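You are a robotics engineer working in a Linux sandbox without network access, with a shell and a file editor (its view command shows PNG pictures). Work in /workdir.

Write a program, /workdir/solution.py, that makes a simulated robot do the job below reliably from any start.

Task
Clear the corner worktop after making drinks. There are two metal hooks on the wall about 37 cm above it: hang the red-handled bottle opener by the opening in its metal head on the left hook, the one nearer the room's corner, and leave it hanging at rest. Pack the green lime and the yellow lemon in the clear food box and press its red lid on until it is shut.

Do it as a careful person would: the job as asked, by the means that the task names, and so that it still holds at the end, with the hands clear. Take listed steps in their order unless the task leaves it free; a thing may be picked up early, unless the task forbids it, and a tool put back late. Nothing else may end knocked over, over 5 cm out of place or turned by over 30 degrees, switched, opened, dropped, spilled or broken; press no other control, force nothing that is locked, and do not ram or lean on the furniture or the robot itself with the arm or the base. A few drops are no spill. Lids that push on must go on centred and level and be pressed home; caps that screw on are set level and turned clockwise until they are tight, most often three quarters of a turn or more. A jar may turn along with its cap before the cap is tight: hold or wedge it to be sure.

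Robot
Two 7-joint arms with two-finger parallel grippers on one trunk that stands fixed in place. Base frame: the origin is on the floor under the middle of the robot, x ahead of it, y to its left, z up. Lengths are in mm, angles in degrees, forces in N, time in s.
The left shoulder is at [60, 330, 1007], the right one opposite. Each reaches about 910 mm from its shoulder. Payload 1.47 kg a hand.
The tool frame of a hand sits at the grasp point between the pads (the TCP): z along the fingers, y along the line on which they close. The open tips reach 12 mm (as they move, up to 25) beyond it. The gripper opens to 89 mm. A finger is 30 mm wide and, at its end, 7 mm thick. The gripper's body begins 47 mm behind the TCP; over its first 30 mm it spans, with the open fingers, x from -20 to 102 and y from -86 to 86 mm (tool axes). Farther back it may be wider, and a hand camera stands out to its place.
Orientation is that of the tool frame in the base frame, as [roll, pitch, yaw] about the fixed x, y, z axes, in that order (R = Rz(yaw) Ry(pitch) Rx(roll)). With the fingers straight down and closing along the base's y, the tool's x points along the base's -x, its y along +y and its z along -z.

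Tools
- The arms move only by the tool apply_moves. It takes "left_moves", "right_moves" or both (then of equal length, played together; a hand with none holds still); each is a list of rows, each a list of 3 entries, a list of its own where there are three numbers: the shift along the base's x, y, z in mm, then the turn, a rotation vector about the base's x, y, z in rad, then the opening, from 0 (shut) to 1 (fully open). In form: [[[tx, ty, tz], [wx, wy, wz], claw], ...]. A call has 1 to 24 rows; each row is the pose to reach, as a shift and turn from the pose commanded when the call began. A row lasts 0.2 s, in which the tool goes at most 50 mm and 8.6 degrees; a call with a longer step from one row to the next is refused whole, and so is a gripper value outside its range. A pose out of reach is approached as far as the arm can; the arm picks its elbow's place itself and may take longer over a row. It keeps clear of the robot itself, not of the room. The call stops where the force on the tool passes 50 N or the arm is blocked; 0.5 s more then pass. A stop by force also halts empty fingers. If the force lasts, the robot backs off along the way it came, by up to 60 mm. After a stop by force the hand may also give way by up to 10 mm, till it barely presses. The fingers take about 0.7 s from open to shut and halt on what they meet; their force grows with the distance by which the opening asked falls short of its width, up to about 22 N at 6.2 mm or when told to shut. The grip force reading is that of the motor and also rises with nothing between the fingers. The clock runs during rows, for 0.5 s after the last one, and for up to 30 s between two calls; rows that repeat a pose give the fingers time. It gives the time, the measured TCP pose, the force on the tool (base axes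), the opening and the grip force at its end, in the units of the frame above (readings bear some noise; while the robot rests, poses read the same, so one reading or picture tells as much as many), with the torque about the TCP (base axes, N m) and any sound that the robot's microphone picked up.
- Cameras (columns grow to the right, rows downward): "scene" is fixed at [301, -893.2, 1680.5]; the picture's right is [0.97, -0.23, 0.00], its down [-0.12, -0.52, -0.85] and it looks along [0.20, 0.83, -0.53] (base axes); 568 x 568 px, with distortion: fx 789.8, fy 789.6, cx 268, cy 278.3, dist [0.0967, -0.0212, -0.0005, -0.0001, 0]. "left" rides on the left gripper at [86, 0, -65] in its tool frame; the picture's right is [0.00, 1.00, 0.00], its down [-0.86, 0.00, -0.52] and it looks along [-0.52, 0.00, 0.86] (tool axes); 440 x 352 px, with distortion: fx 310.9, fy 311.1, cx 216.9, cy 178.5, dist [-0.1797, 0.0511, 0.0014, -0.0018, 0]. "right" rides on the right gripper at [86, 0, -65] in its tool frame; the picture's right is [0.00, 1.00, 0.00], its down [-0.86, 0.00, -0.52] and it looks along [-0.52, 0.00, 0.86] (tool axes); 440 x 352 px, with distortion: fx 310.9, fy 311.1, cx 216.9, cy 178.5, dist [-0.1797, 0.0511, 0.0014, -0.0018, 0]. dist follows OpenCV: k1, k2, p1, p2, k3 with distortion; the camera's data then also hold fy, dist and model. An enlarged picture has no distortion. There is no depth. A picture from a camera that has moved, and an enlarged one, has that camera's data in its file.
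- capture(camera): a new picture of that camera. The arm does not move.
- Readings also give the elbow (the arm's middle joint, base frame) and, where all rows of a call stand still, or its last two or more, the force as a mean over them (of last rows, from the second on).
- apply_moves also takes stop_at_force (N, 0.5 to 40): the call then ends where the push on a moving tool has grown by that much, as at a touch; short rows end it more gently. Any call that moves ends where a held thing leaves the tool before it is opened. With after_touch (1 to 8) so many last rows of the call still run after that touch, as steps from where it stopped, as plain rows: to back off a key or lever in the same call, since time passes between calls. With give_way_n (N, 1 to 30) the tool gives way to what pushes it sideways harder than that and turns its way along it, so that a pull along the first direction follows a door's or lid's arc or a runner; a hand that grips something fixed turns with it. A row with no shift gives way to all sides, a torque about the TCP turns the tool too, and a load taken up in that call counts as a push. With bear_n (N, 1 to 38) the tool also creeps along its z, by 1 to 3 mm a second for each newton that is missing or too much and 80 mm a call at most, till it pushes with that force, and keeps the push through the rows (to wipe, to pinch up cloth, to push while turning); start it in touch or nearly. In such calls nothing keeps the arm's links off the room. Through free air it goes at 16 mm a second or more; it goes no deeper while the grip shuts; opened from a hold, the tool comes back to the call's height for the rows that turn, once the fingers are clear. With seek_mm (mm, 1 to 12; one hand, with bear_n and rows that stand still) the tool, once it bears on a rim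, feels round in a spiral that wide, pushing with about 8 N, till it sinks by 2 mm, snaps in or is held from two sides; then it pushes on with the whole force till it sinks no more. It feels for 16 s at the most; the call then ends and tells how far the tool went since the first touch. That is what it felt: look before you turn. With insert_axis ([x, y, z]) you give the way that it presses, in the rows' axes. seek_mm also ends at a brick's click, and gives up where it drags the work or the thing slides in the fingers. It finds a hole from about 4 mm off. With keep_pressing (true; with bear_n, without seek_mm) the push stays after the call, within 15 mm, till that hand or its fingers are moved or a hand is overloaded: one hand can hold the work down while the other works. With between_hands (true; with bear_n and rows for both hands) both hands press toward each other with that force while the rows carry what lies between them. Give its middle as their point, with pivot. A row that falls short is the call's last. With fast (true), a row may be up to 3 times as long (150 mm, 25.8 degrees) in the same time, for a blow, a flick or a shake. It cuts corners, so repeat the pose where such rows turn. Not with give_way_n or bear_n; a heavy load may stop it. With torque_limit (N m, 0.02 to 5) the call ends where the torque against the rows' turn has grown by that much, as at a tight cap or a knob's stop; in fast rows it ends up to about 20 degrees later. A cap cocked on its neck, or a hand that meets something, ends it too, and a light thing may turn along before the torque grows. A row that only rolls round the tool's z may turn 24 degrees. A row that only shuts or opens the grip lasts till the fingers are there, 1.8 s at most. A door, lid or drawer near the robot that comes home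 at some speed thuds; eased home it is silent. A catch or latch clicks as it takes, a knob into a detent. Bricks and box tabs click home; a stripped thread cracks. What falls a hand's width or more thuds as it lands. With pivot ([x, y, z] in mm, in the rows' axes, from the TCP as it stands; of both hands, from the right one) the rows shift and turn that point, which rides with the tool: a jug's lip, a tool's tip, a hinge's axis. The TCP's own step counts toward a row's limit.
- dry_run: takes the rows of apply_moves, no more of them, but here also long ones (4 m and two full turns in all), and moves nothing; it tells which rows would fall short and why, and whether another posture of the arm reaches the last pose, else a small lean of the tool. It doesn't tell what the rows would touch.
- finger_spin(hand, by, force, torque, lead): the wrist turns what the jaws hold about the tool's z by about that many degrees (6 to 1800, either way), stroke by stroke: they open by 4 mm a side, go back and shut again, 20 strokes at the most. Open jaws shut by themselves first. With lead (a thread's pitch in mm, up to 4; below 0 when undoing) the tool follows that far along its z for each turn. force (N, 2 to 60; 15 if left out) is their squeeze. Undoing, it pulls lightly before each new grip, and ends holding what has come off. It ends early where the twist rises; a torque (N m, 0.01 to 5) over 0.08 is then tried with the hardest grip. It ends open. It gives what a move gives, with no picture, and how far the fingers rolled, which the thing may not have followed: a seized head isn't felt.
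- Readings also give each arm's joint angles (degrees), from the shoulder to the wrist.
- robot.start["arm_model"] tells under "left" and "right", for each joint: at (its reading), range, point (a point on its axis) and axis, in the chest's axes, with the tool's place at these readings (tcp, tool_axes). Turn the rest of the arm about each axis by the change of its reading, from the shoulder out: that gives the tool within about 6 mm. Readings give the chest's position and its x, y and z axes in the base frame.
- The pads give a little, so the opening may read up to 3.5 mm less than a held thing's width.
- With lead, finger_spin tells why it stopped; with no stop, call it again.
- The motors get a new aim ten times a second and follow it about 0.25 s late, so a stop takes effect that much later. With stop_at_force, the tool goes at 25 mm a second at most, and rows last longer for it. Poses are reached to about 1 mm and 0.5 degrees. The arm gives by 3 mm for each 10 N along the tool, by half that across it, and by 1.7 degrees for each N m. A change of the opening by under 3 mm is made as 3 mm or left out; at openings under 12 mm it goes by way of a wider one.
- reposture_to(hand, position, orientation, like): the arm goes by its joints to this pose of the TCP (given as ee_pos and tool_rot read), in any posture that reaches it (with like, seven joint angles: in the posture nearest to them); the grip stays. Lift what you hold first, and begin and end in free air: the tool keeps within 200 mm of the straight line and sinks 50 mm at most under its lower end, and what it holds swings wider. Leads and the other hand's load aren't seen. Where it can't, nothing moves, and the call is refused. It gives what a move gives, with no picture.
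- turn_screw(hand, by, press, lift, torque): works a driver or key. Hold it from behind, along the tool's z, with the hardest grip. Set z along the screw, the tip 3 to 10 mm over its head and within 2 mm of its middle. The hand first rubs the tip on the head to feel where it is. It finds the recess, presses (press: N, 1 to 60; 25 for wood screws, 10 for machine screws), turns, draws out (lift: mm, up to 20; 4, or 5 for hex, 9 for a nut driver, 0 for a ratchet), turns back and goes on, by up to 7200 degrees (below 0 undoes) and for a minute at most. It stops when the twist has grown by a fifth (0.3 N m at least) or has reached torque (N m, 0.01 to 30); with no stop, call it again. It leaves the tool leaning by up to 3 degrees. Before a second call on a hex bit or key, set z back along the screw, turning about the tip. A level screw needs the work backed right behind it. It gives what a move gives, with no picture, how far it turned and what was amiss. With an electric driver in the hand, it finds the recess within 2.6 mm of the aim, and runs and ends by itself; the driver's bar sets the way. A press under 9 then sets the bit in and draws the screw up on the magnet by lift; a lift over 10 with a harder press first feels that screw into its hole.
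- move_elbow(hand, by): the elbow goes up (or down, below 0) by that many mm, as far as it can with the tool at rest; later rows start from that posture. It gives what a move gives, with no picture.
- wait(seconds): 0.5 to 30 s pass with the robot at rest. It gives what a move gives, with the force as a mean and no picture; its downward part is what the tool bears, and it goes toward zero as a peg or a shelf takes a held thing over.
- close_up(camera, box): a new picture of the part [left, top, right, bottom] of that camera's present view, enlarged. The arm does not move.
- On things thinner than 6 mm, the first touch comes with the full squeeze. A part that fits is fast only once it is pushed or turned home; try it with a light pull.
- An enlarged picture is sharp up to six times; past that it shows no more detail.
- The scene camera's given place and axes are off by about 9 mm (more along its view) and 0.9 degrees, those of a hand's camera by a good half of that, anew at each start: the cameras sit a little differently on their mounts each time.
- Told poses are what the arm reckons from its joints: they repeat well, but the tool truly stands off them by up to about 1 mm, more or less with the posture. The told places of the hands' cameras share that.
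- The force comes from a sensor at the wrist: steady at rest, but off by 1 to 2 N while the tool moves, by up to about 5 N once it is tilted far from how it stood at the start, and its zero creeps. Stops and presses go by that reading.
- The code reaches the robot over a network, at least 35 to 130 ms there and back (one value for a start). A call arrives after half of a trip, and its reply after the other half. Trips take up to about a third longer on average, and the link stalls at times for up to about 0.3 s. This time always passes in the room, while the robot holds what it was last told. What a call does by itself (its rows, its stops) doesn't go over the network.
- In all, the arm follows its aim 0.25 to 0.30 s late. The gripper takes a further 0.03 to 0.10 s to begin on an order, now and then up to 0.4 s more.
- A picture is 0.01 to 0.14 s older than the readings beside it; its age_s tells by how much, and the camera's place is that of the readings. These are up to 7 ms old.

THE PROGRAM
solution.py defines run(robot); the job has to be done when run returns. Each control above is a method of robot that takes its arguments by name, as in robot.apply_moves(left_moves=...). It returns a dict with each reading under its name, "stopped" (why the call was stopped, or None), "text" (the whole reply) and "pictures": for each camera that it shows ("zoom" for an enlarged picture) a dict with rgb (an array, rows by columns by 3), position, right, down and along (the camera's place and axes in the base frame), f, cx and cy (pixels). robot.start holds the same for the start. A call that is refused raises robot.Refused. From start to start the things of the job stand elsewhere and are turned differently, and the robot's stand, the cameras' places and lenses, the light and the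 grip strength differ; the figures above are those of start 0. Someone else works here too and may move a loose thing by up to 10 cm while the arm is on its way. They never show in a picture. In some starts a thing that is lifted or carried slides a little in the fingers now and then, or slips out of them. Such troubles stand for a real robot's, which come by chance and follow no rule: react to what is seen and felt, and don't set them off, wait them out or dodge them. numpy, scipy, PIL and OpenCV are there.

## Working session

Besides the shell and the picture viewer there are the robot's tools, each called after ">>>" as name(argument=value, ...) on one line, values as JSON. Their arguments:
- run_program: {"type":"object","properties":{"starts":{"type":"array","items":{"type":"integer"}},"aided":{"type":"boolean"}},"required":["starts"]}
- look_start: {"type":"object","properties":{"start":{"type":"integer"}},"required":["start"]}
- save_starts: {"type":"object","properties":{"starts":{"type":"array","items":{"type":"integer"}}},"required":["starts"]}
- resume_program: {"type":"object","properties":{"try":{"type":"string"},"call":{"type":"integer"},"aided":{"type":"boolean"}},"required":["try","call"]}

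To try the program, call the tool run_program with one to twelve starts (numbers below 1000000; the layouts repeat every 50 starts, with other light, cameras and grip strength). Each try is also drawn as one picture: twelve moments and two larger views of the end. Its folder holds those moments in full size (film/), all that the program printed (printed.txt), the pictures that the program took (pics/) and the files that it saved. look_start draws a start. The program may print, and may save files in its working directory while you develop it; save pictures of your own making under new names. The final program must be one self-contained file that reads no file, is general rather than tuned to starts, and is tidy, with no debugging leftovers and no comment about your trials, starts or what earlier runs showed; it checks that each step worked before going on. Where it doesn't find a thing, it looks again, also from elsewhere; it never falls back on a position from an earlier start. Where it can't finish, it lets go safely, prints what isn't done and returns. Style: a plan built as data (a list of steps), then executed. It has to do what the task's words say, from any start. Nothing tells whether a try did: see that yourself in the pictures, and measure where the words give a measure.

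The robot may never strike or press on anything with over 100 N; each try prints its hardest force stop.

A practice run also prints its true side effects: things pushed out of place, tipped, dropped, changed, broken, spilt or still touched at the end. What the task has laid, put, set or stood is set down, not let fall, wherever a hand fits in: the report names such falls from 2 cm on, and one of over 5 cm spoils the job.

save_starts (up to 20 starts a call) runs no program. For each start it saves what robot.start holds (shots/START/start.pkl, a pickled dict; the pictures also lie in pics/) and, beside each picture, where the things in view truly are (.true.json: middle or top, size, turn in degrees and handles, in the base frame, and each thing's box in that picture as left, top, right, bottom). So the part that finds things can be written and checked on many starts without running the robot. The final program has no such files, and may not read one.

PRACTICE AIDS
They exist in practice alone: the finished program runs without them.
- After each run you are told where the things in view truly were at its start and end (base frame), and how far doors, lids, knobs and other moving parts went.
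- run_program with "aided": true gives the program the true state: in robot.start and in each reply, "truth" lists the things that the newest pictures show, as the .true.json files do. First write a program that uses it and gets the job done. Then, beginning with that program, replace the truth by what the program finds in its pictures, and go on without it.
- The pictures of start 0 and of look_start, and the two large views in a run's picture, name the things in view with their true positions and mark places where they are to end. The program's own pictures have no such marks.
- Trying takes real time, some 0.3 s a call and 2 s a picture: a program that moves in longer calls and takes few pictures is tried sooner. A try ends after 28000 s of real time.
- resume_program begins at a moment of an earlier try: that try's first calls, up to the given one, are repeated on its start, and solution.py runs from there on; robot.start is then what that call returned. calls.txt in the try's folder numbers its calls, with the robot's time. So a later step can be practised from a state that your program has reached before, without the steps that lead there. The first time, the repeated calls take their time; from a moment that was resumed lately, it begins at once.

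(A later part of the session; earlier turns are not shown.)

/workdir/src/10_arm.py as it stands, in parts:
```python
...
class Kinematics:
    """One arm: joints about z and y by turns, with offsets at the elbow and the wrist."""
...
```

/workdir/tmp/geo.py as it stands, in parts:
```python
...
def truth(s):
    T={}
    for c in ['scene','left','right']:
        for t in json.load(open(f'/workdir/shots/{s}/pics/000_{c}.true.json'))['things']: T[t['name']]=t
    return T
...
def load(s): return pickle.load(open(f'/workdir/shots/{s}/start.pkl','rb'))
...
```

```bash
cd /workdir; cat src/60_find.py; cat tmp/dev.py; cat tmp/mk.sh; cat tmp/vz.py; cat tmp/sh.py
```

```text
# ---------------------------------------------------------------- finding things

MAP_STEP = 3.0
WORKTOP_AREA = ((-WORKTOP_DEPTH - 40, -900), (0, 0))
HOOK_AREA = ((-700, 330), (-60, 520))


def measure_mount(picture):
    """Where the camera sits on the hand, told by the outline of the fingers before a light wall."""
    def tip_edges(change, reach):
        picture.arm.mount = nudged(CAMERA_MOUNT, change)
        found = Edges(picture, finger_parts(picture.opening), picture.tool, reach, hidden_too=True)
        found.keep(found.points[:, 2] > tip_reach(picture.opening) - 22)
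        return found

    def camera(change):
        return picture.tool @ nudged(CAMERA_MOUNT, change)

    def contrast(change):
        uv = picture.pixels(picture.tool.outer(edges.points), camera(change))
        inside, outside = picture.colours(np.array([uv - 4 * edges.normals, uv + 4 * edges.normals])) @ GREY
        return np.mean((outside - inside) / (outside + inside + 10))

    def misses(change):
        return edges.misses(picture.tool, camera(change))

    edges = tip_edges(np.zeros(6), 2)
    best = max(np.mgrid[-16:17:2, -16:17:2, -28:29:4, :1, :1, :1].reshape(6, -1).T.astype(float), key=contrast)
    for reach in (6, 4, 2, 2):
        edges = tip_edges(best, reach)
        best = settle(misses, edges.weights, best, MOUNT_SPREAD, 0.6 * reach)
    return Fit(nudged(CAMERA_MOUNT, best), support(misses(best), edges.weights, 1.5), 1)


def plane_view(picture, plane, area, step):
    """The picture drawn onto a part of a plane: the points in the plane's frame, their colours, which are seen."""
    (x0, y0), (x1, y1) = area
    grid = np.mgrid[x0:x1:step, y0:y1:step, :1].transpose(1, 2, 3, 0)[:, :, 0]
    uv = picture.pixels(plane.outer(grid))
    return grid, picture.colours(uv), picture.shows(uv)


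def fit_room(pictures, guess, reach):
    """Fit the dark worktop's outline: the tops of the upstands and the front edge."""
    back, side = np.linspace(-750, 0, 26), np.linspace(-WORKTOP_DEPTH, BACK_WALL, 20)
    cloud = ([(BACK_WALL, y, UPSTAND_HEIGHT) for y in back] + [(x, 0, UPSTAND_HEIGHT) for x in side]
             + [(-WORKTOP_DEPTH, y, 0) for y in back])
    return fit(pictures, [Part(np.array(cloud), DARK)], guess, (30, 30, 0, 0, 0, 0.05), reach, 2.0)


def find_room(pictures):
    """Find the corner as two straight edges, square to each other, from the dark worktop to the light walls."""
    places, slopes = [], []
    for picture in pictures:
        plane = Pose((WORKTOP_HEIGHT + UPSTAND_HEIGHT) * Z)
        grid, colours, seen = plane_view(picture, plane, ((0, -900), (1400, 900)), 5.0)
        slope = np.stack(np.gradient(cv2.GaussianBlur(-darkness(colours), (0, 0), 1.0)), axis=-1)
        steep = ndimage.binary_erosion(seen, iterations=4) & (np.linalg.norm(slope, axis=-1) > 0.15)
        places.append(grid[steep][:, :2])
        slopes.append(slope[steep])
    places, slopes = np.vstack(places), np.vstack(slopes)

    def wall(angle, nearest, farthest):
        normal = heading(angle)[:2]
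        weights = (slopes @ normal) * (unit(slopes) @ normal > 0.95)
        votes, bins = np.histogram(places @ normal, np.arange(nearest, farthest, 5.0), weights=weights)
        votes = ndimage.gaussian_filter1d(votes, 1.5)
        return votes.max(), bins[votes.argmax()] + 2.5

    found = []
    for yaw in np.radians(np.arange(-75, 76)):
        (back, x), (side, y) = wall(yaw, WORKTOP_DEPTH + 100, 1300), wall(yaw + np.pi / 2, 100, 1100)
        found.append((back * side, yaw, about(2, yaw) @ [x - BACK_WALL, y, WORKTOP_HEIGHT]))
    _, yaw, corner = max(found, key=lambda entry: entry[0])
    return fit_room(pictures, level(corner, yaw), 25)


@cache
def stencil(thing, yaw):
    """A filter that answers with the contrast between a band inside the thing's outline and one outside it."""
    size = int((thing.half[0] + 30) / MAP_STEP)
    corners = (thing.parts[0].cloud @ about(2, yaw).T)[:, 1::-1] / MAP_STEP + size
    inside = cv2.fillConvexPoly(np.zeros((2 * size + 1,) * 2), cv2.convexHull(np.int32(16 * corners)), 1, shift=4) > 0
    inner = inside & ~ndimage.binary_erosion(inside, iterations=4)
    outer = ndimage.binary_dilation(inside, iterations=4) & ~inside
    return np.float32(inner / inner.sum() - outer / outer.sum())


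def patches(picture, thing, plane, area, yaws, count):
    """Poses on a plane where the picture shows patches of the thing's size and colour, the best first."""
    plane = plane @ Pose(thing.rim_height * Z)
    grid, colours, seen = plane_view(picture, plane, area, MAP_STEP)
    if seen.sum() < 100:
        return []
    tint = thing.parts[0].look.tint(colours)
    tint = np.float32(np.clip(tint - np.percentile(tint[seen], 35), 0, 1) * seen)
    scores = np.array([cv2.filter2D(tint, -1, stencil(thing, yaw), borderType=cv2.BORDER_CONSTANT) for yaw in yaws])
    found = []
    while len(found) < count and scores.max() > 0.15:
        k, i, j = np.unravel_index(scores.argmax(), scores.shape)
        found.append(plane @ level(grid[i, j] - thing.rim_height * Z, yaws[k]))
        alike = np.abs(wrap(yaws - yaws[k], np.pi)) < 0.6
        scores[alike[:, None, None] & (np.linalg.norm(grid - grid[i, j], axis=-1) < thing.half[1])] = 0
    return found


def search(pictures, thing, room, lift=0.0):
    """The best fit of a thing that lies flat anywhere on the worktop, or that far above it."""
    plane = room @ Pose((thing.half[2] + lift) * Z)
    fits = []
    for picture in pictures:
        for guess in patches(picture, thing, plane, WORKTOP_AREA, np.arange(18) * np.pi / 18, 3):
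            ends = [guess @ level(s * 26 * X, np.pi * (s < 0)) for s in (1, -1)] if thing is OPENER else [guess]
            fits += [fit([picture], thing.parts, end, thing.spread, 15, thing.roughness) for end in ends]
    return max(fits, key=lambda f: f.merit, default=Fit(plane))


def find_hook(pictures, room):
    """The plate of the hook nearest to the corner, with its z axis out of the wall and its y axis up."""
    wall = room @ Pose(BACK_WALL * X, np.column_stack([-Y, Z, -X]))
    (y0, z0), (y1, z1) = HOOK_AREA
    fits = [fit([picture], PLATE.parts, guess, PLATE.spread, 12, PLATE.roughness) for picture in pictures
            for guess in patches(picture, PLATE, wall, ((-y1, z0), (-y0, z1)), np.zeros(1), 3)]
    return sorted((f for f in fits if f.merit > 0.6), key=lambda f: -room.inner(f.pose.p)[1])

import pickle
np.set_printoptions(precision=1,suppress=True,linewidth=170)
class Cell:
    def __init__(s,robot,room):
        s.robot=robot; s.readings=dict(robot.start); s.room=room; s.rng=np.random.default_rng(0); s.log=[]; s.things=[]
        s.arms={x:Arm(s,x) for x in SIDES}
    def blocks(s,ignore=()): return [b for n,b in s.things if n not in ignore]
    def call(s,name,**kw):
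        try: rep=getattr(s.robot,name)(**kw)
        except s.robot.Refused as e: print('  REFUSED',name,kw.get('like'),e); raise
        s.readings.update(rep); s.rep=rep
        extra={k:v for k,v in rep.items() if not k.startswith(('left_','right_','chest','truth','text','pictures','stopped','taken','right joints','left joints')) and k not in ('t','stops so far')}
        if name=='reposture_to':
            d=np.array(rep[kw['hand']+'_joint angles'])-kw['like']
            a=s.arms[kw['hand']]; cc=a.kin.body(np.radians([kw['like'],rep[kw['hand']+'_joint angles']]),hand_balls(88))[0]; e=np.linalg.norm(cc[0]-cc[1],axis=1)[9:].max()
            if e>12: print('  hop dev %.0f'%e,np.array(kw['like']),d)
        if extra or rep['stopped']: print('  !',name,rep.get('t'),rep['stopped'],extra)
        return rep['stopped']
    def shot(s,tag,cam,box=None):
        rep=s.robot.capture(camera=cam) if box is None else s.robot.close_up(camera=cam,box=box)
        s.log.append((tag,list(rep['pictures'].values())[0],{k:v for k,v in s.readings.items() if k!='pictures'},rep.get('truth')))
        pickle.dump((s.robot.start,s.log),open('log.pkl','wb'))
def goto(arm,poses,then=(),ignore=()):
    for k in range(3):
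        try: return goto1(arm,poses,then,ignore)
        except Setback as e: print('SETBACK',e)
def goto1(arm,poses,then=(),ignore=()):
    S=arm.space(ignore=ignore); best=(np.inf,None,None)
    for P in poses:
        if S.tool_clearance(P)<3: continue
        c,q=S.best_posture([P]+[f(P) for f in then],arm.q)
        if c<best[0]: best=(c,q,P)
    if best[1] is None: print('NO POSE',poses[0].p); return None
    arm.travel(best[1],ignore); print(arm.side,'t',arm.cell.readings['t'],'cost %.2f'%best[0],arm.pose.p,np.degrees(arm.q)); return best[2]
def views(target,along,dist,rolls=range(0,360,30)):
    along=unit(along); base=axes(along,np.cross(along,Z+0.01*X))
    return [Pose(np.array(target)-along*dist,base@about(2,np.radians(r)))@CAMERA_MOUNT.inverse() for r in rolls]
def glide(arm,P,**kw):
    pred=arm.space().follow(arm.q[None],[arm.pose,P]); st=arm.glide(P,**kw)
    print(' glide',arm.side,arm.pose.p,'F',arm.read('force'),'dq',np.degrees(arm.q-pred[0][0]) if not st else '','ag %.2f'%pred[2][0]); return st
def touch(arm,P,depth=40,force=3,ignore=()):
    if not isinstance(P,list): P=[P]
    P=goto(arm,[p.backed(20) for p in P],[lambda p:p.backed(-depth)],ignore)
    if P is None: return
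    glide(arm,P.backed(-depth),step=2,stop_at_force=force); Q=arm.pose; print('  TOUCH',Q.p,'tip',Q.p+25*Q.R[:,2],arm.read('force'))
    glide(arm,P)

def known(robot):
    T={t['name']:t for t in robot.start['truth']}; out=[]
    for n,t in T.items():
        if 'size' in t and len(t['size'])==3: out.append((n,(level(t['centre'],np.radians(t['yaw'])),np.array(t['size'])/2)))
    return T,out
def zoomat(c,tag,cam,point,width):
    a=c.arms[cam]; v=(a.pose@CAMERA_MOUNT).inner(point); u=216.9+311*v[0]/v[2]; w=178.5+311*v[1]/v[2]; h=311*width/v[2]/2
    u=np.clip(u,h,440-h); w=np.clip(w,.8*h,352-.8*h)
    c.shot(tag,cam,[int(u-h),int(w-.8*h),int(u+h),int(w+.8*h)])

def tru(c,name):
    for t in c.log[-1][3]:
        if t['name']==name: return t

LAYOUTS={0: ({'food box': [533.0, 42.0, 830.0], 'lime': [480.0, 230.0, 823.0], 'lemon': [798.0, -46.0, 828.0], 'bottle opener': [489.0, 364.0, 812.0]}, [877.0, 452.0, 800.0], 0.0), 1: ({'food box': [450.0, 50.0, 830.0], 'lime': [555.0, 146.0, 823.0], 'lemon': [647.0, -40.0, 828.0], 'bottle opener': [685.0, 155.0, 812.0]}, [877.0, 452.0, 800.0], 0.0), 2: ({'food box': [621.0, 164.0, 830.0], 'lime': [650.0, 301.0, 823.0], 'lemon': [596.0, 3.0, 828.0], 'bottle opener': [522.0, 317.0, 812.0]}, [827.0, 502.0, 800.0], 0.0), 3: ({'food box': [406.0, 116.0, 830.0], 'lime': [472.0, 384.0, 823.0], 'lemon': [741.0, 96.0, 828.0], 'bottle opener': [762.0, 400.0, 812.0]}, [877.0, 502.0, 800.0], 0.0), 4: ({'food box': [398.0, 134.0, 830.0], 'lime': [430.0, 280.0, 823.0], 'lemon': [685.0, 87.0, 828.0], 'bottle opener': [522.0, 378.0, 812.0]}, [827.0, 502.0, 800.0], 0.0), 5: ({'food box': [715.0, 3.0, 830.0], 'lime': [496.0, 211.0, 823.0], 'lemon': [844.0, -234.0, 828.0], 'bottle opener': [858.0, 261.0, 812.0]}, [927.0, 402.0, 800.0], 0.0), 6: ({'food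 box': [506.0, 79.0, 830.0], 'lime': [392.0, 352.0, 823.0], 'lemon': [733.0, 150.0, 828.0], 'bottle opener': [481.0, 247.0, 812.0]}, [877.0, 502.0, 800.0], 0.0), 7: ({'food box': [485.0, 17.0, 830.0], 'lime': [657.0, 216.0, 823.0], 'lemon': [765.0, -81.0, 828.0], 'bottle opener': [848.0, 226.0, 812.0]}, [927.0, 452.0, 800.0], 0.0), 8: ({'food box': [532.0, 89.0, 830.0], 'lime': [555.0, 218.0, 823.0], 'lemon': [779.0, 111.0, 828.0], 'bottle opener': [679.0, 184.0, 812.0]}, [877.0, 502.0, 800.0], 0.0), 9: ({'food box': [513.0, 46.0, 830.0], 'lime': [530.0, 230.0, 823.0], 'lemon': [856.0, 93.0, 828.0], 'bottle opener': [661.0, 279.0, 812.0]}, [927.0, 452.0, 800.0], 0.0), 10: ({'food box': [536.0, 30.0, 830.0], 'lime': [421.0, 209.0, 823.0], 'lemon': [797.0, -114.0, 828.0], 'bottle opener': [665.0, 299.0, 812.0]}, [877.0, 452.0, 800.0], 0.0), 11: ({'food box': [453.0, 65.0, 830.0], 'lime': [380.0, 194.0, 823.0], 'lemon': [807.0, 6.0, 828.0], 'bottle opener': [717.0, 211.0, 812.0]}, [877.0, 452.0, 800.0], 0.0), 12: ({'food box': [474.0, 82.0, 830.0], 'lime': [534.0, 198.0, 823.0], 'lemon': [693.0, -54.0, 828.0], 'bottle opener': [718.0, 244.0, 812.0]}, [877.0, 452.0, 800.0], 0.0), 13: ({'food box': [526.0, 240.0, 830.0], 'lime': [385.0, 468.0, 823.0], 'lemon': [698.0, 112.0, 828.0], 'bottle opener': [691.0, 384.0, 812.0]}, [777.0, 552.0, 800.0], 0.0), 14: ({'food box': [447.0, 65.0, 830.0], 'lime': [387.0, 262.0, 823.0], 'lemon': [593.0, -32.0, 828.0], 'bottle opener': [732.0, -4.0, 812.0]}, [827.0, 452.0, 800.0], 0.0), 15: ({'food box': [506.0, 24.0, 830.0], 'lime': [606.0, 169.0, 823.0], 'lemon': [660.0, -66.0, 828.0], 'bottle opener': [775.0, 362.0, 812.0]}, [877.0, 452.0, 800.0], 0.0), 16: ({'food box': [305.0, 206.0, 830.0], 'lime': [390.0, 268.0, 823.0], 'lemon': [682.0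, 236.0, 828.0], 'bottle opener': [489.0, 502.0, 812.0]}, [777.0, 552.0, 800.0], 0.0), 17: ({'food box': [416.0, 55.0, 830.0], 'lime': [440.0, 198.0, 823.0], 'lemon': [734.0, 39.0, 828.0], 'bottle opener': [699.0, 345.0, 812.0]}, [877.0, 452.0, 800.0], 0.0), 18: ({'food box': [386.0, 63.0, 830.0], 'lime': [370.0, 373.0, 823.0], 'lemon': [671.0, 39.0, 828.0], 'bottle opener': [518.0, 436.0, 812.0]}, [827.0, 502.0, 800.0], 0.0), 19: ({'food box': [458.0, 76.0, 830.0], 'lime': [507.0, 339.0, 823.0], 'lemon': [722.0, -68.0, 828.0], 'bottle opener': [696.0, 143.0, 812.0]}, [877.0, 452.0, 800.0], 0.0), 20: ({'food box': [454.0, 86.0, 830.0], 'lime': [527.0, 352.0, 823.0], 'lemon': [786.0, 153.0, 828.0], 'bottle opener': [709.0, 70.0, 812.0]}, [877.0, 452.0, 800.0], 0.0), 21: ({'food box': [412.0, 81.0, 830.0], 'lime': [425.0, 232.0, 823.0], 'lemon': [710.0, 0.0, 828.0], 'bottle opener': [594.0, 225.0, 812.0]}, [877.0, 452.0, 800.0], 0.0), 22: ({'food box': [526.0, 91.0, 830.0], 'lime': [611.0, 346.0, 823.0], 'lemon': [853.0, 3.0, 828.0], 'bottle opener': [729.0, 146.0, 812.0]}, [927.0, 452.0, 800.0], 0.0), 23: ({'food box': [623.0, 121.0, 830.0], 'lime': [480.0, 271.0, 823.0], 'lemon': [709.0, -105.0, 828.0], 'bottle opener': [727.0, 55.0, 812.0]}, [927.0, 452.0, 800.0], 0.0), 24: ({'food box': [395.0, 42.0, 830.0], 'lime': [394.0, 257.0, 823.0], 'lemon': [710.0, 0.0, 828.0], 'bottle opener': [571.0, 186.0, 812.0]}, [877.0, 452.0, 800.0], 0.0), 25: ({'food box': [504.0, 50.0, 830.0], 'lime': [514.0, 266.0, 823.0], 'lemon': [815.0, -137.0, 828.0], 'bottle opener': [774.0, 115.0, 812.0]}, [927.0, 452.0, 800.0], 0.0), 26: ({'food box': [372.0, 106.0, 830.0], 'lime': [499.0, 319.0, 823.0], 'lemon': [759.0, -159.0, 828.0], 'bottle opener': [618.0, 158.0, 812.0]}, [827.0, 502.0, 800.0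], 0.0), 27: ({'food box': [571.0, 106.0, 830.0], 'lime': [416.0, 381.0, 823.0], 'lemon': [739.0, -100.0, 828.0], 'bottle opener': [726.0, 339.0, 812.0]}, [877.0, 502.0, 800.0], 0.0), 28: ({'food box': [528.0, 48.0, 830.0], 'lime': [486.0, 254.0, 823.0], 'lemon': [674.0, 4.0, 828.0], 'bottle opener': [641.0, 247.0, 812.0]}, [877.0, 452.0, 800.0], 0.0), 29: ({'food box': [433.0, 126.0, 830.0], 'lime': [378.0, 348.0, 823.0], 'lemon': [634.0, -95.0, 828.0], 'bottle opener': [780.0, 119.0, 812.0]}, [827.0, 502.0, 800.0], 0.0), 30: ({'food box': [341.0, 153.0, 830.0], 'lime': [270.0, 417.0, 823.0], 'lemon': [533.0, 145.0, 828.0], 'bottle opener': [538.0, 502.0, 812.0]}, [777.0, 552.0, 800.0], 0.0), 31: ({'food box': [455.0, 85.0, 830.0], 'lime': [562.0, 331.0, 823.0], 'lemon': [738.0, 69.0, 828.0], 'bottle opener': [746.0, 328.0, 812.0]}, [877.0, 452.0, 800.0], 0.0), 32: ({'food box': [510.0, 214.0, 830.0], 'lime': [324.0, 109.0, 823.0], 'lemon': [660.0, 50.0, 828.0], 'bottle opener': [489.0, 372.0, 812.0]}, [827.0, 502.0, 800.0], 0.0), 33: ({'food box': [556.0, 83.0, 830.0], 'lime': [564.0, 361.0, 823.0], 'lemon': [814.0, 92.0, 828.0], 'bottle opener': [780.0, 359.0, 812.0]}, [877.0, 452.0, 800.0], 0.0), 34: ({'food box': [555.0, 153.0, 830.0], 'lime': [389.0, 308.0, 823.0], 'lemon': [639.0, -68.0, 828.0], 'bottle opener': [768.0, 361.0, 812.0]}, [877.0, 452.0, 800.0], 0.0), 35: ({'food box': [410.0, 69.0, 830.0], 'lime': [552.0, 315.0, 823.0], 'lemon': [621.0, 121.0, 828.0], 'bottle opener': [750.0, 196.0, 812.0]}, [877.0, 452.0, 800.0], 0.0), 36: ({'food box': [626.0, -16.0, 830.0], 'lime': [328.0, 284.0, 823.0], 'lemon': [667.0, -242.0, 828.0], 'bottle opener': [623.0, 318.0, 812.0]}, [827.0, 452.0, 800.0], 0.0), 37: ({'food box': [513.0, 202.0, 830.0], 'lime': [558.0, 355.0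, 823.0], 'lemon': [710.0, 50.0, 828.0], 'bottle opener': [708.0, 241.0, 812.0]}, [877.0, 502.0, 800.0], 0.0), 38: ({'food box': [588.0, 83.0, 830.0], 'lime': [453.0, 370.0, 823.0], 'lemon': [691.0, -85.0, 828.0], 'bottle opener': [739.0, 166.0, 812.0]}, [927.0, 452.0, 800.0], 0.0), 39: ({'food box': [602.0, -144.0, 830.0], 'lime': [873.0, -235.0, 823.0], 'lemon': [642.0, -397.0, 828.0], 'bottle opener': [818.0, -122.0, 812.0]}, [1081.4, -300.1, 800.0], -0.7854), 40: ({'food box': [514.0, 195.0, 830.0], 'lime': [416.0, 432.0, 823.0], 'lemon': [710.0, 50.0, 828.0], 'bottle opener': [792.0, 262.0, 812.0]}, [877.0, 502.0, 800.0], 0.0), 41: ({'food box': [488.0, 11.0, 830.0], 'lime': [471.0, 211.0, 823.0], 'lemon': [669.0, 81.0, 828.0], 'bottle opener': [735.0, 163.0, 812.0]}, [877.0, 452.0, 800.0], 0.0), 42: ({'food box': [565.0, 115.0, 830.0], 'lime': [476.0, 242.0, 823.0], 'lemon': [710.0, -147.0, 828.0], 'bottle opener': [750.0, 215.0, 812.0]}, [877.0, 502.0, 800.0], 0.0), 43: ({'food box': [558.0, 285.0, 830.0], 'lime': [425.0, 462.0, 823.0], 'lemon': [689.0, 1.0, 828.0], 'bottle opener': [837.0, 377.0, 812.0]}, [927.0, 502.0, 800.0], 0.0), 44: ({'food box': [439.0, 76.0, 830.0], 'lime': [391.0, 331.0, 823.0], 'lemon': [656.0, -185.0, 828.0], 'bottle opener': [631.0, 219.0, 812.0]}, [827.0, 452.0, 800.0], 0.0), 45: ({'food box': [492.0, 63.0, 830.0], 'lime': [583.0, 180.0, 823.0], 'lemon': [712.0, -95.0, 828.0], 'bottle opener': [746.0, 347.0, 812.0]}, [827.0, 452.0, 800.0], 0.0), 46: ({'food box': [563.0, 52.0, 830.0], 'lime': [496.0, 200.0, 823.0], 'lemon': [709.0, -31.0, 828.0], 'bottle opener': [766.0, 224.0, 812.0]}, [877.0, 452.0, 800.0], 0.0), 47: ({'food box': [658.0, 117.0, 830.0], 'lime': [570.0, 387.0, 823.0], 'lemon': [624.0, -44.0, 828.0], 'bottle opener':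 [713.0, 330.0, 812.0]}, [827.0, 502.0, 800.0], 0.0), 48: ({'food box': [461.0, -19.0, 830.0], 'lime': [451.0, 229.0, 823.0], 'lemon': [813.0, 3.0, 828.0], 'bottle opener': [661.0, 371.0, 812.0]}, [877.0, 452.0, 800.0], 0.0), 49: ({'food box': [655.0, 21.0, 830.0], 'lime': [460.0, 149.0, 823.0], 'lemon': [642.0, 152.0, 828.0], 'bottle opener': [692.0, 270.0, 812.0]}, [877.0, 452.0, 800.0], 0.0)}
def true_room(robot):
    T={t['name']:t for t in robot.start['truth']}
    k=min(LAYOUTS,key=lambda k:np.median([np.linalg.norm(np.subtract(v,T[n]['centre'])) for n,v in LAYOUTS[k][0].items() if n in T]))
    return level(*LAYOUTS[k][1:])
def setup(robot):
    T,things=known(robot); room=true_room(robot); c=Cell(robot,room); c.things=things
    c.things.append(('hook',(Pose(room.outer([-22,-294,394])),np.array([20,4,26.])))); return c,T
#!/bin/bash
# build an experiment: core + dev helpers + stdin
cd /workdir; cat src/00_head.py src/10_arm.py src/20_room.py src/30_plan.py src/40_drive.py tmp/dev.py - > solution.py
import pickle,time,glob,sys
exec(''.join(open(f).read() for f in sorted(glob.glob('/workdir/src/[0-6]*.py'))))
sys.path.insert(0,'/workdir/tmp'); import geo; from mont import mont
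np.set_printoptions(precision=2,suppress=True,linewidth=170)
def trueroom(s):
    if s%50==39:
        R=about(2,np.radians(-45)); return Pose(np.array([856.5,-491,800])+R@np.array([877-853,452-158,0]),R)
    return Pose(np.array([877,452,800.])+geo.offset(s%50))
class FakeArm:
    def __init__(s,side): s.side=side; s.mount=CAMERA_MOUNT
    read=Arm.read; pose=Arm.pose
    def pic(s,data,rep,told=False):
        s.cell=s; s.readings=rep; p=Picture(data,s); p.raw=data['rgb']
        if told: p.tool=Pose(data['position'],np.column_stack([data[k] for k in('right','down','along')]))@CAMERA_MOUNT.inverse()
        return p
def loadrun(run,told=False):
    st,LOG=pickle.load(open(glob.glob(f'/workdir/runs/{run}*/log.pkl')[0],'rb')); A={x:FakeArm(x) for x in SIDES}; P={}
    for tag,d,rep,tr in LOG:
        x=min(SIDES,key=lambda x:abs(np.linalg.norm(d['position']-rep[x+'_ee_pos'])-108)); P[tag]=A[x].pic(d,rep,told); P[tag].truth={t['name']:t for t in tr or []}
    return A,P
def draw(p,items,sc=2,g=0.7,reach=None,crop=None):
    im=cv2.resize(np.ascontiguousarray(p.raw[...,::-1]),None,fx=sc,fy=sc,interpolation=cv2.INTER_CUBIC); im=(255*(im/255.)**g).astype(np.uint8); pts=[]
    for parts,pose in items:
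        for part in parts:
            uv=p.pixels(p.outline(pose.outer(part.cloud),3)[0]); pts.append(uv)
            for u in uv: cv2.circle(im,tuple((((u+.5)*sc-.5)*16).astype(int).tolist()),12,(0,255,0),-1,cv2.LINE_AA,4)
    if crop and pts:
        m=(np.vstack(pts).min(0)+np.vstack(pts).max(0))/2*sc; im=cv2.getRectSubPix(im,crop,tuple(m.tolist()))
    return im
def bundle(obs,x0,spread,reaches=(10,6,4,3,2,2)):
    """obs(x) -> list of (picture,parts,pose,mount,hidden_too); free shape fit by distance to outline."""
    x=np.zeros(len(x0)); x0=np.array(x0,float)
    for reach in reaches:
        E=[]
        for p,parts,pose,mount,h in obs(x0+x):
            p.arm.mount=mount; e=Edges(p,parts,pose,reach,h is True or callable(h))
            if callable(h): e.weights=e.weights*h(e.points)
            k=e.weights>0.05; E.append((e.edges[k],e.weights[k]))
        def misses(x):
            out=[]
            for (p,parts,pose,mount,h),(ed,w) in zip(obs(x0+x),E):
                p.arm.mount=mount; best=np.full(len(ed),1e9)
                for part in parts:
                    c=pose.outer(part.cloud); L=p.camera.inner(c); idx=cv2.convexHull(np.float32(1000*L[:,:2]/L[:,2:]),returnPoints=False).ravel()
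                    a=c[idx]; b=np.roll(a,-1,0); n=np.ceil(np.linalg.norm(b-a,axis=1)/6).astype(int); pts=np.vstack([np.linspace(a[i],b[i],n[i],endpoint=False) for i in range(len(a))])
                    A=p.pixels(pts); D=np.roll(A,-1,0)-A; rel=ed[:,None]-A; t=np.clip((rel*D).sum(2)/((D*D).sum(1)+1e-12),0,1); d=np.linalg.norm(rel-t[...,None]*D,axis=2); k=d.argmin(1); r=np.arange(len(ed))
                    best=np.minimum(best,d[r,k]*np.sign(rel[r,k,0]*D[k,1]-rel[r,k,1]*D[k,0]))
                out.append(best)
            misses.parts=out; return np.concatenate(out)
        x=settle(misses,np.concatenate([w for _,w in E]),x,spread,0.6*reach)
    misses(x); print('median miss',np.array([np.median(np.abs(m)) if len(m) else -1 for m in misses.parts])); return x0+x
MOUNTS={k:Pose(*v) for k,v in pickle.load(open('/workdir/tmp/mounts3.pkl','rb')).items()}
def loadcal(run,s):
    A,P=loadrun(run)
    for x in SIDES: A[x].mount=MOUNTS[s,x]
    for p in P.values():
        p.hidden[:]=0
        p.hide(finger_parts(p.opening)+knuckle_parts(p.opening),p.tool)
    return A,P
def rect(p,pose,xr,yr,sc=6,g=0.7,grid=10):
    xs=np.arange(xr[0],xr[1],1/sc); ys=np.arange(yr[1],yr[0],-1/sc); G=np.stack(np.broadcast_arrays(xs[None],ys[:,None],0.),-1)
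    im=cv2.remap(np.ascontiguousarray(p.raw[...,::-1]),np.float32(p.pixels(pose.outer(G))),None,cv2.INTER_CUBIC); im=(255*(im/255.)**g).astype(np.uint8)
    for x in range(-200,500,grid):
        for y in range(-200,500,grid):
            u,v=int(round((x-xr[0])*sc)),int(round((yr[1]-y)*sc)); cv2.drawMarker(im,(u,v),(0,255,255) if x and y else (0,0,255),0,5)
        cv2.putText(im,str(x),(int((x-xr[0])*sc)-8,10),0,0.35,(0,255,0)); cv2.putText(im,str(x),(0,int((yr[1]-x)*sc)+3),0,0.35,(0,255,0))
    return im
import sys,pickle,re,cv2,numpy as np,glob
sys.path.insert(0,'/workdir/tmp'); from mont import mont
run,pat,cols,sc=sys.argv[1],sys.argv[2],int(sys.argv[3]),float(sys.argv[4]); g=float(sys.argv[5]) if len(sys.argv)>5 else 1; upright=len(sys.argv)>6
st,LOG=pickle.load(open(glob.glob(f'/workdir/runs/{run}*/log.pkl')[0],'rb')); ims=[]
for tag,pic,rep,_ in LOG:
    if re.match(pat,tag):
        im=np.ascontiguousarray(pic['rgb'][...,::-1]); im=(255*(im/255.)**g).astype(np.uint8); h,w=im.shape[:2]
        a=np.degrees(np.arctan2(pic['right'][2],-pic['down'][2])) if upright else 0
        im=cv2.warpAffine(im,np.array([[sc],[sc]])*cv2.getRotationMatrix2D((w/2,h/2),a,1),(int(w*sc),int(h*sc)),flags=cv2.INTER_CUBIC)
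        cv2.putText(im,tag,(3,12),0,0.45,(0,255,255)); ims.append(im)
mont(ims,cols,'/workdir/tmp/m1.png',1)
```

View /workdir/start0/pics/000_scene.png

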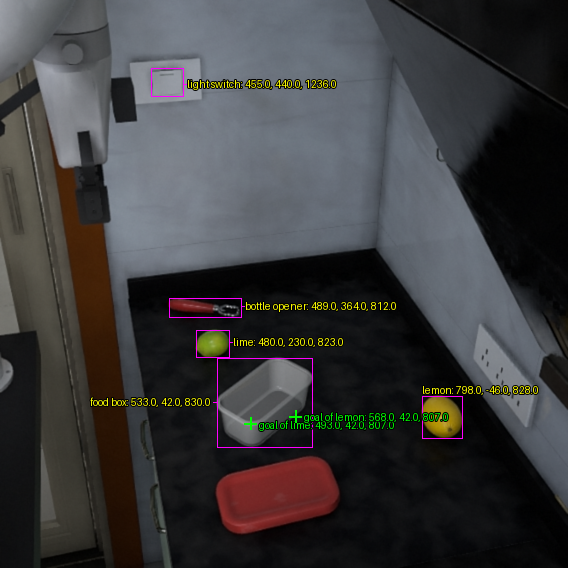

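```bash
cd /workdir; cat tmp/d1.py; ls runs | tail -20; ls tmp; cat solution.py | tail -40; cat shots/2/pics/*left.true.json | head -c 2500
```

```text
from vz import *
np.set_printoptions(precision=0)
def startpics(s):
    st=geo.load(s); return [FakeArm(x).pic(st['pictures'][x],st) for x in SIDES]
if __name__=='__main__':
  for s in map(int,sys.argv[1:]):
    t=time.time(); P=startpics(s); f=find_room(P); R=trueroom(s); T=geo.truth(s)
    out=f'{s:4d} room {R.inner(f.pose.p)[:2]} {np.degrees(f.pose.yaw-R.yaw):.1f} {f.support:.2f} |'
    T['lid']={'centre':R.outer([-368,-582,13]),'yaw':np.degrees(R.yaw)}
    for th in (OPENER,LIME,LEMON,BOX,LID):
        g=search(P,th,f.pose)
        if th.name in T:
            e=np.linalg.norm(g.pose.p-T[th.name]['centre']); a=np.degrees(wrap(g.pose.yaw-np.radians(T[th.name]['yaw']),2*np.pi if th is OPENER else np.pi))
            out+=f' {th.name[-3:]} {e:3.0f} {a:4.0f} {g.merit:.2f}'+('*' if e>30 or abs(a)>25 or g.merit<.5 else ' ')
        else: out+=f' {th.name[-3:]}   ?    ? {g.merit:.2f} '
    print(out,'%.1fs'%(time.time()-t),flush=True)
015_start7
016_start18
017_start18
018_start18
019_start18
020_start0
020_start10
020_start13
020_start18
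020_start24
020_start7
021_start10
022_start18
023_start10
023_start18
023_start24
023_start7
024_start10
024_start18
024_start24
base.py
c1.py
c2.py
c3.py
c4.py
c5.py
c6.py
c7.py
c8.py
d1.py
dev.py
fing.pkl
fing2.pkl
geo.py
kin.py
lib.py
m1.png
mk.sh
model.py
mont.py
mounts.pkl
mounts3.pkl
o1.txt
o2.txt
ov.py
plot.py
sh.py
t.py
t1.py
t10.py
t2.py
t3.py
t4.py
t5.py
t6.py
t7.py
t8.py
t9.py
v1.py
v2.py
vz.py
    glide(arm,P)

def known(robot):
    T={t['name']:t for t in robot.start['truth']}; out=[]
    for n,t in T.items():
        if 'size' in t and len(t['size'])==3: out.append((n,(level(t['centre'],np.radians(t['yaw'])),np.array(t['size'])/2)))
    return T,out
def zoomat(c,tag,cam,point,width):
    a=c.arms[cam]; v=(a.pose@CAMERA_MOUNT).inner(point); u=216.9+311*v[0]/v[2]; w=178.5+311*v[1]/v[2]; h=311*width/v[2]/2
    u=np.clip(u,h,440-h); w=np.clip(w,.8*h,352-.8*h)
    c.shot(tag,cam,[int(u-h),int(w-.8*h),int(u+h),int(w+.8*h)])

def tru(c,name):
    for t in c.log[-1][3]:
        if t['name']==name: return t

LAYOUTS={0: ({'food box': [533.0, 42.0, 830.0], 'lime': [480.0, 230.0, 823.0], 'lemon': [798.0, -46.0, 828.0], 'bottle opener': [489.0, 364.0, 812.0]}, [877.0, 452.0, 800.0], 0.0), 1: ({'food box': [450.0, 50.0, 830.0], 'lime': [555.0, 146.0, 823.0], 'lemon': [647.0, -40.0, 828.0], 'bottle opener': [685.0, 155.0, 812.0]}, [877.0, 452.0, 800.0], 0.0), 2: ({'food box': [621.0, 164.0, 830.0], 'lime': [650.0, 301.0, 823.0], 'lemon': [596.0, 3.0, 828.0], 'bottle opener': [522.0, 317.0, 812.0]}, [827.0, 502.0, 800.0], 0.0), 3: ({'food box': [406.0, 116.0, 830.0], 'lime': [472.0, 384.0, 823.0], 'lemon': [741.0, 96.0, 828.0], 'bottle opener': [762.0, 400.0, 812.0]}, [877.0, 502.0, 800.0], 0.0), 4: ({'food box': [398.0, 134.0, 830.0], 'lime': [430.0, 280.0, 823.0], 'lemon':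 [685.0, 87.0, 828.0], 'bottle opener': [522.0, 378.0, 812.0]}, [827.0, 502.0, 800.0], 0.0), 5: ({'food box': [715.0, 3.0, 830.0], 'lime': [496.0, 211.0, 823.0], 'lemon': [844.0, -234.0, 828.0], 'bottle opener': [858.0, 261.0, 812.0]}, [927.0, 402.0, 800.0], 0.0), 6: ({'food box': [506.0, 79.0, 830.0], 'lime': [392.0, 352.0, 823.0], 'lemon': [733.0, 150.0, 828.0], 'bottle opener': [481.0, 247.0, 812.0]}, [877.0, 502.0, 800.0], 0.0), 7: ({'food box': [485.0, 17.0, 830.0], 'lime': [657.0, 216.0, 823.0], 'lemon': [765.0, -81.0, 828.0], 'bottle opener': [848.0, 226.0, 812.0]}, [927.0, 452.0, 800.0], 0.0), 8: ({'food box': [532.0, 89.0, 830.0], 'lime': [555.0, 218.0, 823.0], 'lemon': [779.0, 111.0, 828.0], 'bottle opener': [679.0, 184.0, 812.0]}, [877.0, 502.0, 800.0], 0.0), 9: ({'food box': [513.0, 46.0, 830.0], 'lime': [530.0, 230.0, 823.0], 'lemon': [856.0, 93.0, 828.0], 'bottle opener': [661.0, 279.0, 812.0]}, [927.0, 452.0, 800.0], 0.0), 10: ({'food box': [536.0, 30.0, 830.0], 'lime': [421.0, 209.0, 823.0], 'lemon': [797.0, -114.0, 828.0], 'bottle opener': [665.0, 299.0, 812.0]}, [877.0, 452.0, 800.0], 0.0), 11: ({'food box': [453.0, 65.0, 830.0], 'lime': [380.0, 194.0, 823.0], 'lemon': [807.0, 6.0, 828.0], 'bottle opener': [717.0, 211.0, 812.0]}, [877.0, 452.0, 800.0], 0.0), 12: ({'food box': [474.0, 82.0, 830.0], 'lime': [534.0, 198.0, 823.0], 'lemon': [693.0, -54.0, 828.0], 'bottle opener': [718.0, 244.0, 812.0]}, [877.0, 452.0, 800.0], 0.0), 13: ({'food box': [526.0, 240.0, 830.0], 'lime': [385.0, 468.0, 823.0], 'lemon': [698.0, 112.0, 828.0], 'bottle opener': [691.0, 384.0, 812.0]}, [777.0, 552.0, 800.0], 0.0), 14: ({'food box': [447.0, 65.0, 830.0], 'lime': [387.0, 262.0, 823.0], 'lemon': [593.0, -32.0, 828.0], 'bottle opener': [732.0, -4.0, 812.0]}, [827.0, 452.0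, 800.0], 0.0), 15: ({'food box': [506.0, 24.0, 830.0], 'lime': [606.0, 169.0, 823.0], 'lemon': [660.0, -66.0, 828.0], 'bottle opener': [775.0, 362.0, 812.0]}, [877.0, 452.0, 800.0], 0.0), 16: ({'food box': [305.0, 206.0, 830.0], 'lime': [390.0, 268.0, 823.0], 'lemon': [682.0, 236.0, 828.0], 'bottle opener': [489.0, 502.0, 812.0]}, [777.0, 552.0, 800.0], 0.0), 17: ({'food box': [416.0, 55.0, 830.0], 'lime': [440.0, 198.0, 823.0], 'lemon': [734.0, 39.0, 828.0], 'bottle opener': [699.0, 345.0, 812.0]}, [877.0, 452.0, 800.0], 0.0), 18: ({'food box': [386.0, 63.0, 830.0], 'lime': [370.0, 373.0, 823.0], 'lemon': [671.0, 39.0, 828.0], 'bottle opener': [518.0, 436.0, 812.0]}, [827.0, 502.0, 800.0], 0.0), 19: ({'food box': [458.0, 76.0, 830.0], 'lime': [507.0, 339.0, 823.0], 'lemon': [722.0, -68.0, 828.0], 'bottle opener': [696.0, 143.0, 812.0]}, [877.0, 452.0, 800.0], 0.0), 20: ({'food box': [454.0, 86.0, 830.0], 'lime': [527.0, 352.0, 823.0], 'lemon': [786.0, 153.0, 828.0], 'bottle opener': [709.0, 70.0, 812.0]}, [877.0, 452.0, 800.0], 0.0), 21: ({'food box': [412.0, 81.0, 830.0], 'lime': [425.0, 232.0, 823.0], 'lemon': [710.0, 0.0, 828.0], 'bottle opener': [594.0, 225.0, 812.0]}, [877.0, 452.0, 800.0], 0.0), 22: ({'food box': [526.0, 91.0, 830.0], 'lime': [611.0, 346.0, 823.0], 'lemon': [853.0, 3.0, 828.0], 'bottle opener': [729.0, 146.0, 812.0]}, [927.0, 452.0, 800.0], 0.0), 23: ({'food box': [623.0, 121.0, 830.0], 'lime': [480.0, 271.0, 823.0], 'lemon': [709.0, -105.0, 828.0], 'bottle opener': [727.0, 55.0, 812.0]}, [927.0, 452.0, 800.0], 0.0), 24: ({'food box': [395.0, 42.0, 830.0], 'lime': [394.0, 257.0, 823.0], 'lemon': [710.0, 0.0, 828.0], 'bottle opener': [571.0, 186.0, 812.0]}, [877.0, 452.0, 800.0], 0.0), 25: ({'food box': [504.0, 50.0, 830.0], 'lime': [514.0, 266.0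, 823.0], 'lemon': [815.0, -137.0, 828.0], 'bottle opener': [774.0, 115.0, 812.0]}, [927.0, 452.0, 800.0], 0.0), 26: ({'food box': [372.0, 106.0, 830.0], 'lime': [499.0, 319.0, 823.0], 'lemon': [759.0, -159.0, 828.0], 'bottle opener': [618.0, 158.0, 812.0]}, [827.0, 502.0, 800.0], 0.0), 27: ({'food box': [571.0, 106.0, 830.0], 'lime': [416.0, 381.0, 823.0], 'lemon': [739.0, -100.0, 828.0], 'bottle opener': [726.0, 339.0, 812.0]}, [877.0, 502.0, 800.0], 0.0), 28: ({'food box': [528.0, 48.0, 830.0], 'lime': [486.0, 254.0, 823.0], 'lemon': [674.0, 4.0, 828.0], 'bottle opener': [641.0, 247.0, 812.0]}, [877.0, 452.0, 800.0], 0.0), 29: ({'food box': [433.0, 126.0, 830.0], 'lime': [378.0, 348.0, 823.0], 'lemon': [634.0, -95.0, 828.0], 'bottle opener': [780.0, 119.0, 812.0]}, [827.0, 502.0, 800.0], 0.0), 30: ({'food box': [341.0, 153.0, 830.0], 'lime': [270.0, 417.0, 823.0], 'lemon': [533.0, 145.0, 828.0], 'bottle opener': [538.0, 502.0, 812.0]}, [777.0, 552.0, 800.0], 0.0), 31: ({'food box': [455.0, 85.0, 830.0], 'lime': [562.0, 331.0, 823.0], 'lemon': [738.0, 69.0, 828.0], 'bottle opener': [746.0, 328.0, 812.0]}, [877.0, 452.0, 800.0], 0.0), 32: ({'food box': [510.0, 214.0, 830.0], 'lime': [324.0, 109.0, 823.0], 'lemon': [660.0, 50.0, 828.0], 'bottle opener': [489.0, 372.0, 812.0]}, [827.0, 502.0, 800.0], 0.0), 33: ({'food box': [556.0, 83.0, 830.0], 'lime': [564.0, 361.0, 823.0], 'lemon': [814.0, 92.0, 828.0], 'bottle opener': [780.0, 359.0, 812.0]}, [877.0, 452.0, 800.0], 0.0), 34: ({'food box': [555.0, 153.0, 830.0], 'lime': [389.0, 308.0, 823.0], 'lemon': [639.0, -68.0, 828.0], 'bottle opener': [768.0, 361.0, 812.0]}, [877.0, 452.0, 800.0], 0.0), 35: ({'food box': [410.0, 69.0, 830.0], 'lime': [552.0, 315.0, 823.0], 'lemon': [621.0, 121.0, 828.0], 'bottle opener': [750.0,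 196.0, 812.0]}, [877.0, 452.0, 800.0], 0.0), 36: ({'food box': [626.0, -16.0, 830.0], 'lime': [328.0, 284.0, 823.0], 'lemon': [667.0, -242.0, 828.0], 'bottle opener': [623.0, 318.0, 812.0]}, [827.0, 452.0, 800.0], 0.0), 37: ({'food box': [513.0, 202.0, 830.0], 'lime': [558.0, 355.0, 823.0], 'lemon': [710.0, 50.0, 828.0], 'bottle opener': [708.0, 241.0, 812.0]}, [877.0, 502.0, 800.0], 0.0), 38: ({'food box': [588.0, 83.0, 830.0], 'lime': [453.0, 370.0, 823.0], 'lemon': [691.0, -85.0, 828.0], 'bottle opener': [739.0, 166.0, 812.0]}, [927.0, 452.0, 800.0], 0.0), 39: ({'food box': [602.0, -144.0, 830.0], 'lime': [873.0, -235.0, 823.0], 'lemon': [642.0, -397.0, 828.0], 'bottle opener': [818.0, -122.0, 812.0]}, [1081.4, -300.1, 800.0], -0.7854), 40: ({'food box': [514.0, 195.0, 830.0], 'lime': [416.0, 432.0, 823.0], 'lemon': [710.0, 50.0, 828.0], 'bottle opener': [792.0, 262.0, 812.0]}, [877.0, 502.0, 800.0], 0.0), 41: ({'food box': [488.0, 11.0, 830.0], 'lime': [471.0, 211.0, 823.0], 'lemon': [669.0, 81.0, 828.0], 'bottle opener': [735.0, 163.0, 812.0]}, [877.0, 452.0, 800.0], 0.0), 42: ({'food box': [565.0, 115.0, 830.0], 'lime': [476.0, 242.0, 823.0], 'lemon': [710.0, -147.0, 828.0], 'bottle opener': [750.0, 215.0, 812.0]}, [877.0, 502.0, 800.0], 0.0), 43: ({'food box': [558.0, 285.0, 830.0], 'lime': [425.0, 462.0, 823.0], 'lemon': [689.0, 1.0, 828.0], 'bottle opener': [837.0, 377.0, 812.0]}, [927.0, 502.0, 800.0], 0.0), 44: ({'food box': [439.0, 76.0, 830.0], 'lime': [391.0, 331.0, 823.0], 'lemon': [656.0, -185.0, 828.0], 'bottle opener': [631.0, 219.0, 812.0]}, [827.0, 452.0, 800.0], 0.0), 45: ({'food box': [492.0, 63.0, 830.0], 'lime': [583.0, 180.0, 823.0], 'lemon': [712.0, -95.0, 828.0], 'bottle opener': [746.0, 347.0, 812.0]}, [827.0, 452.0, 800.0], 0.0), 46: ({'food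 box': [563.0, 52.0, 830.0], 'lime': [496.0, 200.0, 823.0], 'lemon': [709.0, -31.0, 828.0], 'bottle opener': [766.0, 224.0, 812.0]}, [877.0, 452.0, 800.0], 0.0), 47: ({'food box': [658.0, 117.0, 830.0], 'lime': [570.0, 387.0, 823.0], 'lemon': [624.0, -44.0, 828.0], 'bottle opener': [713.0, 330.0, 812.0]}, [827.0, 502.0, 800.0], 0.0), 48: ({'food box': [461.0, -19.0, 830.0], 'lime': [451.0, 229.0, 823.0], 'lemon': [813.0, 3.0, 828.0], 'bottle opener': [661.0, 371.0, 812.0]}, [877.0, 452.0, 800.0], 0.0), 49: ({'food box': [655.0, 21.0, 830.0], 'lime': [460.0, 149.0, 823.0], 'lemon': [642.0, 152.0, 828.0], 'bottle opener': [692.0, 270.0, 812.0]}, [877.0, 452.0, 800.0], 0.0)}
def true_room(robot):
    T={t['name']:t for t in robot.start['truth']}
    k=min(LAYOUTS,key=lambda k:np.median([np.linalg.norm(np.subtract(v,T[n]['centre'])) for n,v in LAYOUTS[k][0].items() if n in T]))
    return level(*LAYOUTS[k][1:])
def setup(robot):
    T,things=known(robot); room=true_room(robot); c=Cell(robot,room); c.things=things
    c.things.append(('hook',(Pose(room.outer([-22,-294,394])),np.array([20,4,26.])))); return c,T
def carry(c,a,name,G,n):
    for k in range(n):
        st=a.glide(G.shifted(100*Z)) or a.glide(Pose(G.p+[-30,-40,70],about(2,0.4)@G.R)) or a.glide(G.shifted(40*Z))
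        c.shot(f'{name}{k}',a.side); t=tru(c,name); print(k,c.readings['t'],a.read('width'),a.read('gripper_force'),a.pose.inner(t['centre']),t['tilt'],t['yaw'])
        if st: break
    a.glide(G.backed(-3),step=3,stop_at_force=1.5)
def run(robot):
    c,T=setup(robot); a=c.arms['right']; L=Pose(c.room.outer([-368,-582,13]),about(1,np.radians(-3.3)))
    a.grip(56); G=L@Pose(np.array([0,0,26.]),axes(-Z,X))
    goto(a,[G.backed(60)],[lambda p:p.backed(-60)],['lid']); a.glide(G.backed(10)); a.glide(G.backed(-6),step=2,stop_at_force=1.5); print('tip',L.inner(a.pose.p)-[0,0,tip_reach(a.read('width'))])
    a.glide(a.pose.backed(-1.5)); a.grip(68); print(a.read('width'),a.read('gripper_force'),a.read('force')); G=a.pose
    carry(c,a,'lid',G,7); a.grip(54); a.glide(G.backed(90))
    goto(a,[Pose(np.array([300,-350,1300.]),axes(-Z,-X))])
    a=c.arms['left']; t=T['bottle opener']; O=level(t['centre'],np.radians(t['yaw'])); O.p[2]=811
    G=O@Pose(np.array([-15,0,15.]),axes(-Z,X)); a.grip(42)
    if goto(a,[G.backed(90)],[lambda p:G],['bottle opener']): a.glide(G,step=10,stop_at_force=5); a.grip(0); carry(c,a,'bottle opener',G,10); a.grip(42); a.glide(G.backed(90))
{"time_s": 0.0, "things": [{"name": "bottle opener", "centre": [522.0, 317.0, 812.0], "size": [140.0, 41.0, 23.0], "yaw": 93.0, "tilt": 0, "foot_top_z": [800.0, 823.0], "handles": [[523.0, 286.0, 811.0]], "box": [212, 173, 286, 194]}, {"name": "left corner hook", "top": [803.0, 208.0, 1172.0], "size": [8.0, 26.0], "yaw": -90.0}, {"name": "lime", "centre": [650.0, 301.0, 823.0], "size": [59.0, 48.0, 46.0], "yaw": -179.0, "tilt": 0, "foot_top_z": [800.0, 846.0], "box": [227, 227, 251, 253]}, {"name": "food box", "centre": [621.0, 164.0, 830.0], "size": [162.0, 90.0, 61.0], "yaw": -162.0, "tilt": 0, "foot_top_z": [800.0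, 861.0], "box": [134, 195, 202, 273]}, {"name": "lemon", "centre": [596.0, 3.0, 828.0], "size": [84.0, 58.0, 57.0], "yaw": 97.0, "tilt": 0, "foot_top_z": [800.0, 857.0], "box": [74, 206, 112, 236]}]}
```

```bash
cd /workdir; cat > tmp/t.py <<'E'
from vz import *
import collections
S=collections.defaultdict(set)
for s in list(range(52))+[89,139,1039]:
    for n,t in geo.truth(s).items():
        if 'size' in t: S[n].add(tuple(t['size']))
for n in S: print(n,sorted(S[n])[:6],len(S[n]))
P=np.array([np.r_[geo.load(s)['left_ee_pos'],geo.load(s)['right_ee_pos']] for s in range(52)]); print(P.min(0),P.max(0))
k=Kinematics(geo.load(0),'left'); print(np.degrees(k.low),np.degrees(k.high))
E
cd tmp; python t.py; cd ..; python tmp/sh.py 022_start18 'full0|lidpre|lidup|lida|lidc|lidoff' 3 1 0.7; grep -h -i -A12 'side effect' runs/022*/printed.txt | head -30; ls runs/022*
```

```text
bottle opener [(140.0, 41.0, 23.0)] 1
lime [(59.0, 48.0, 46.0)] 1
food box [(162.0, 90.0, 61.0)] 1
lemon [(84.0, 58.0, 57.0)] 1
left corner hook [(8.0, 26.0)] 1
lid [(170.0, 98.0, 17.0)] 1
[ 226.    34.  1241.5  228.1 -224.4 1241.5] [ 390.   422.4 1337.6  462.2   31.  1346.8]
[-175. -116. -175.   -3. -175.  -95. -175.] [175. 118. 175. 181. 175. 178. 175.]
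calls.txt
film
film.png
log.pkl
pics
printed.txt
solution.py
```

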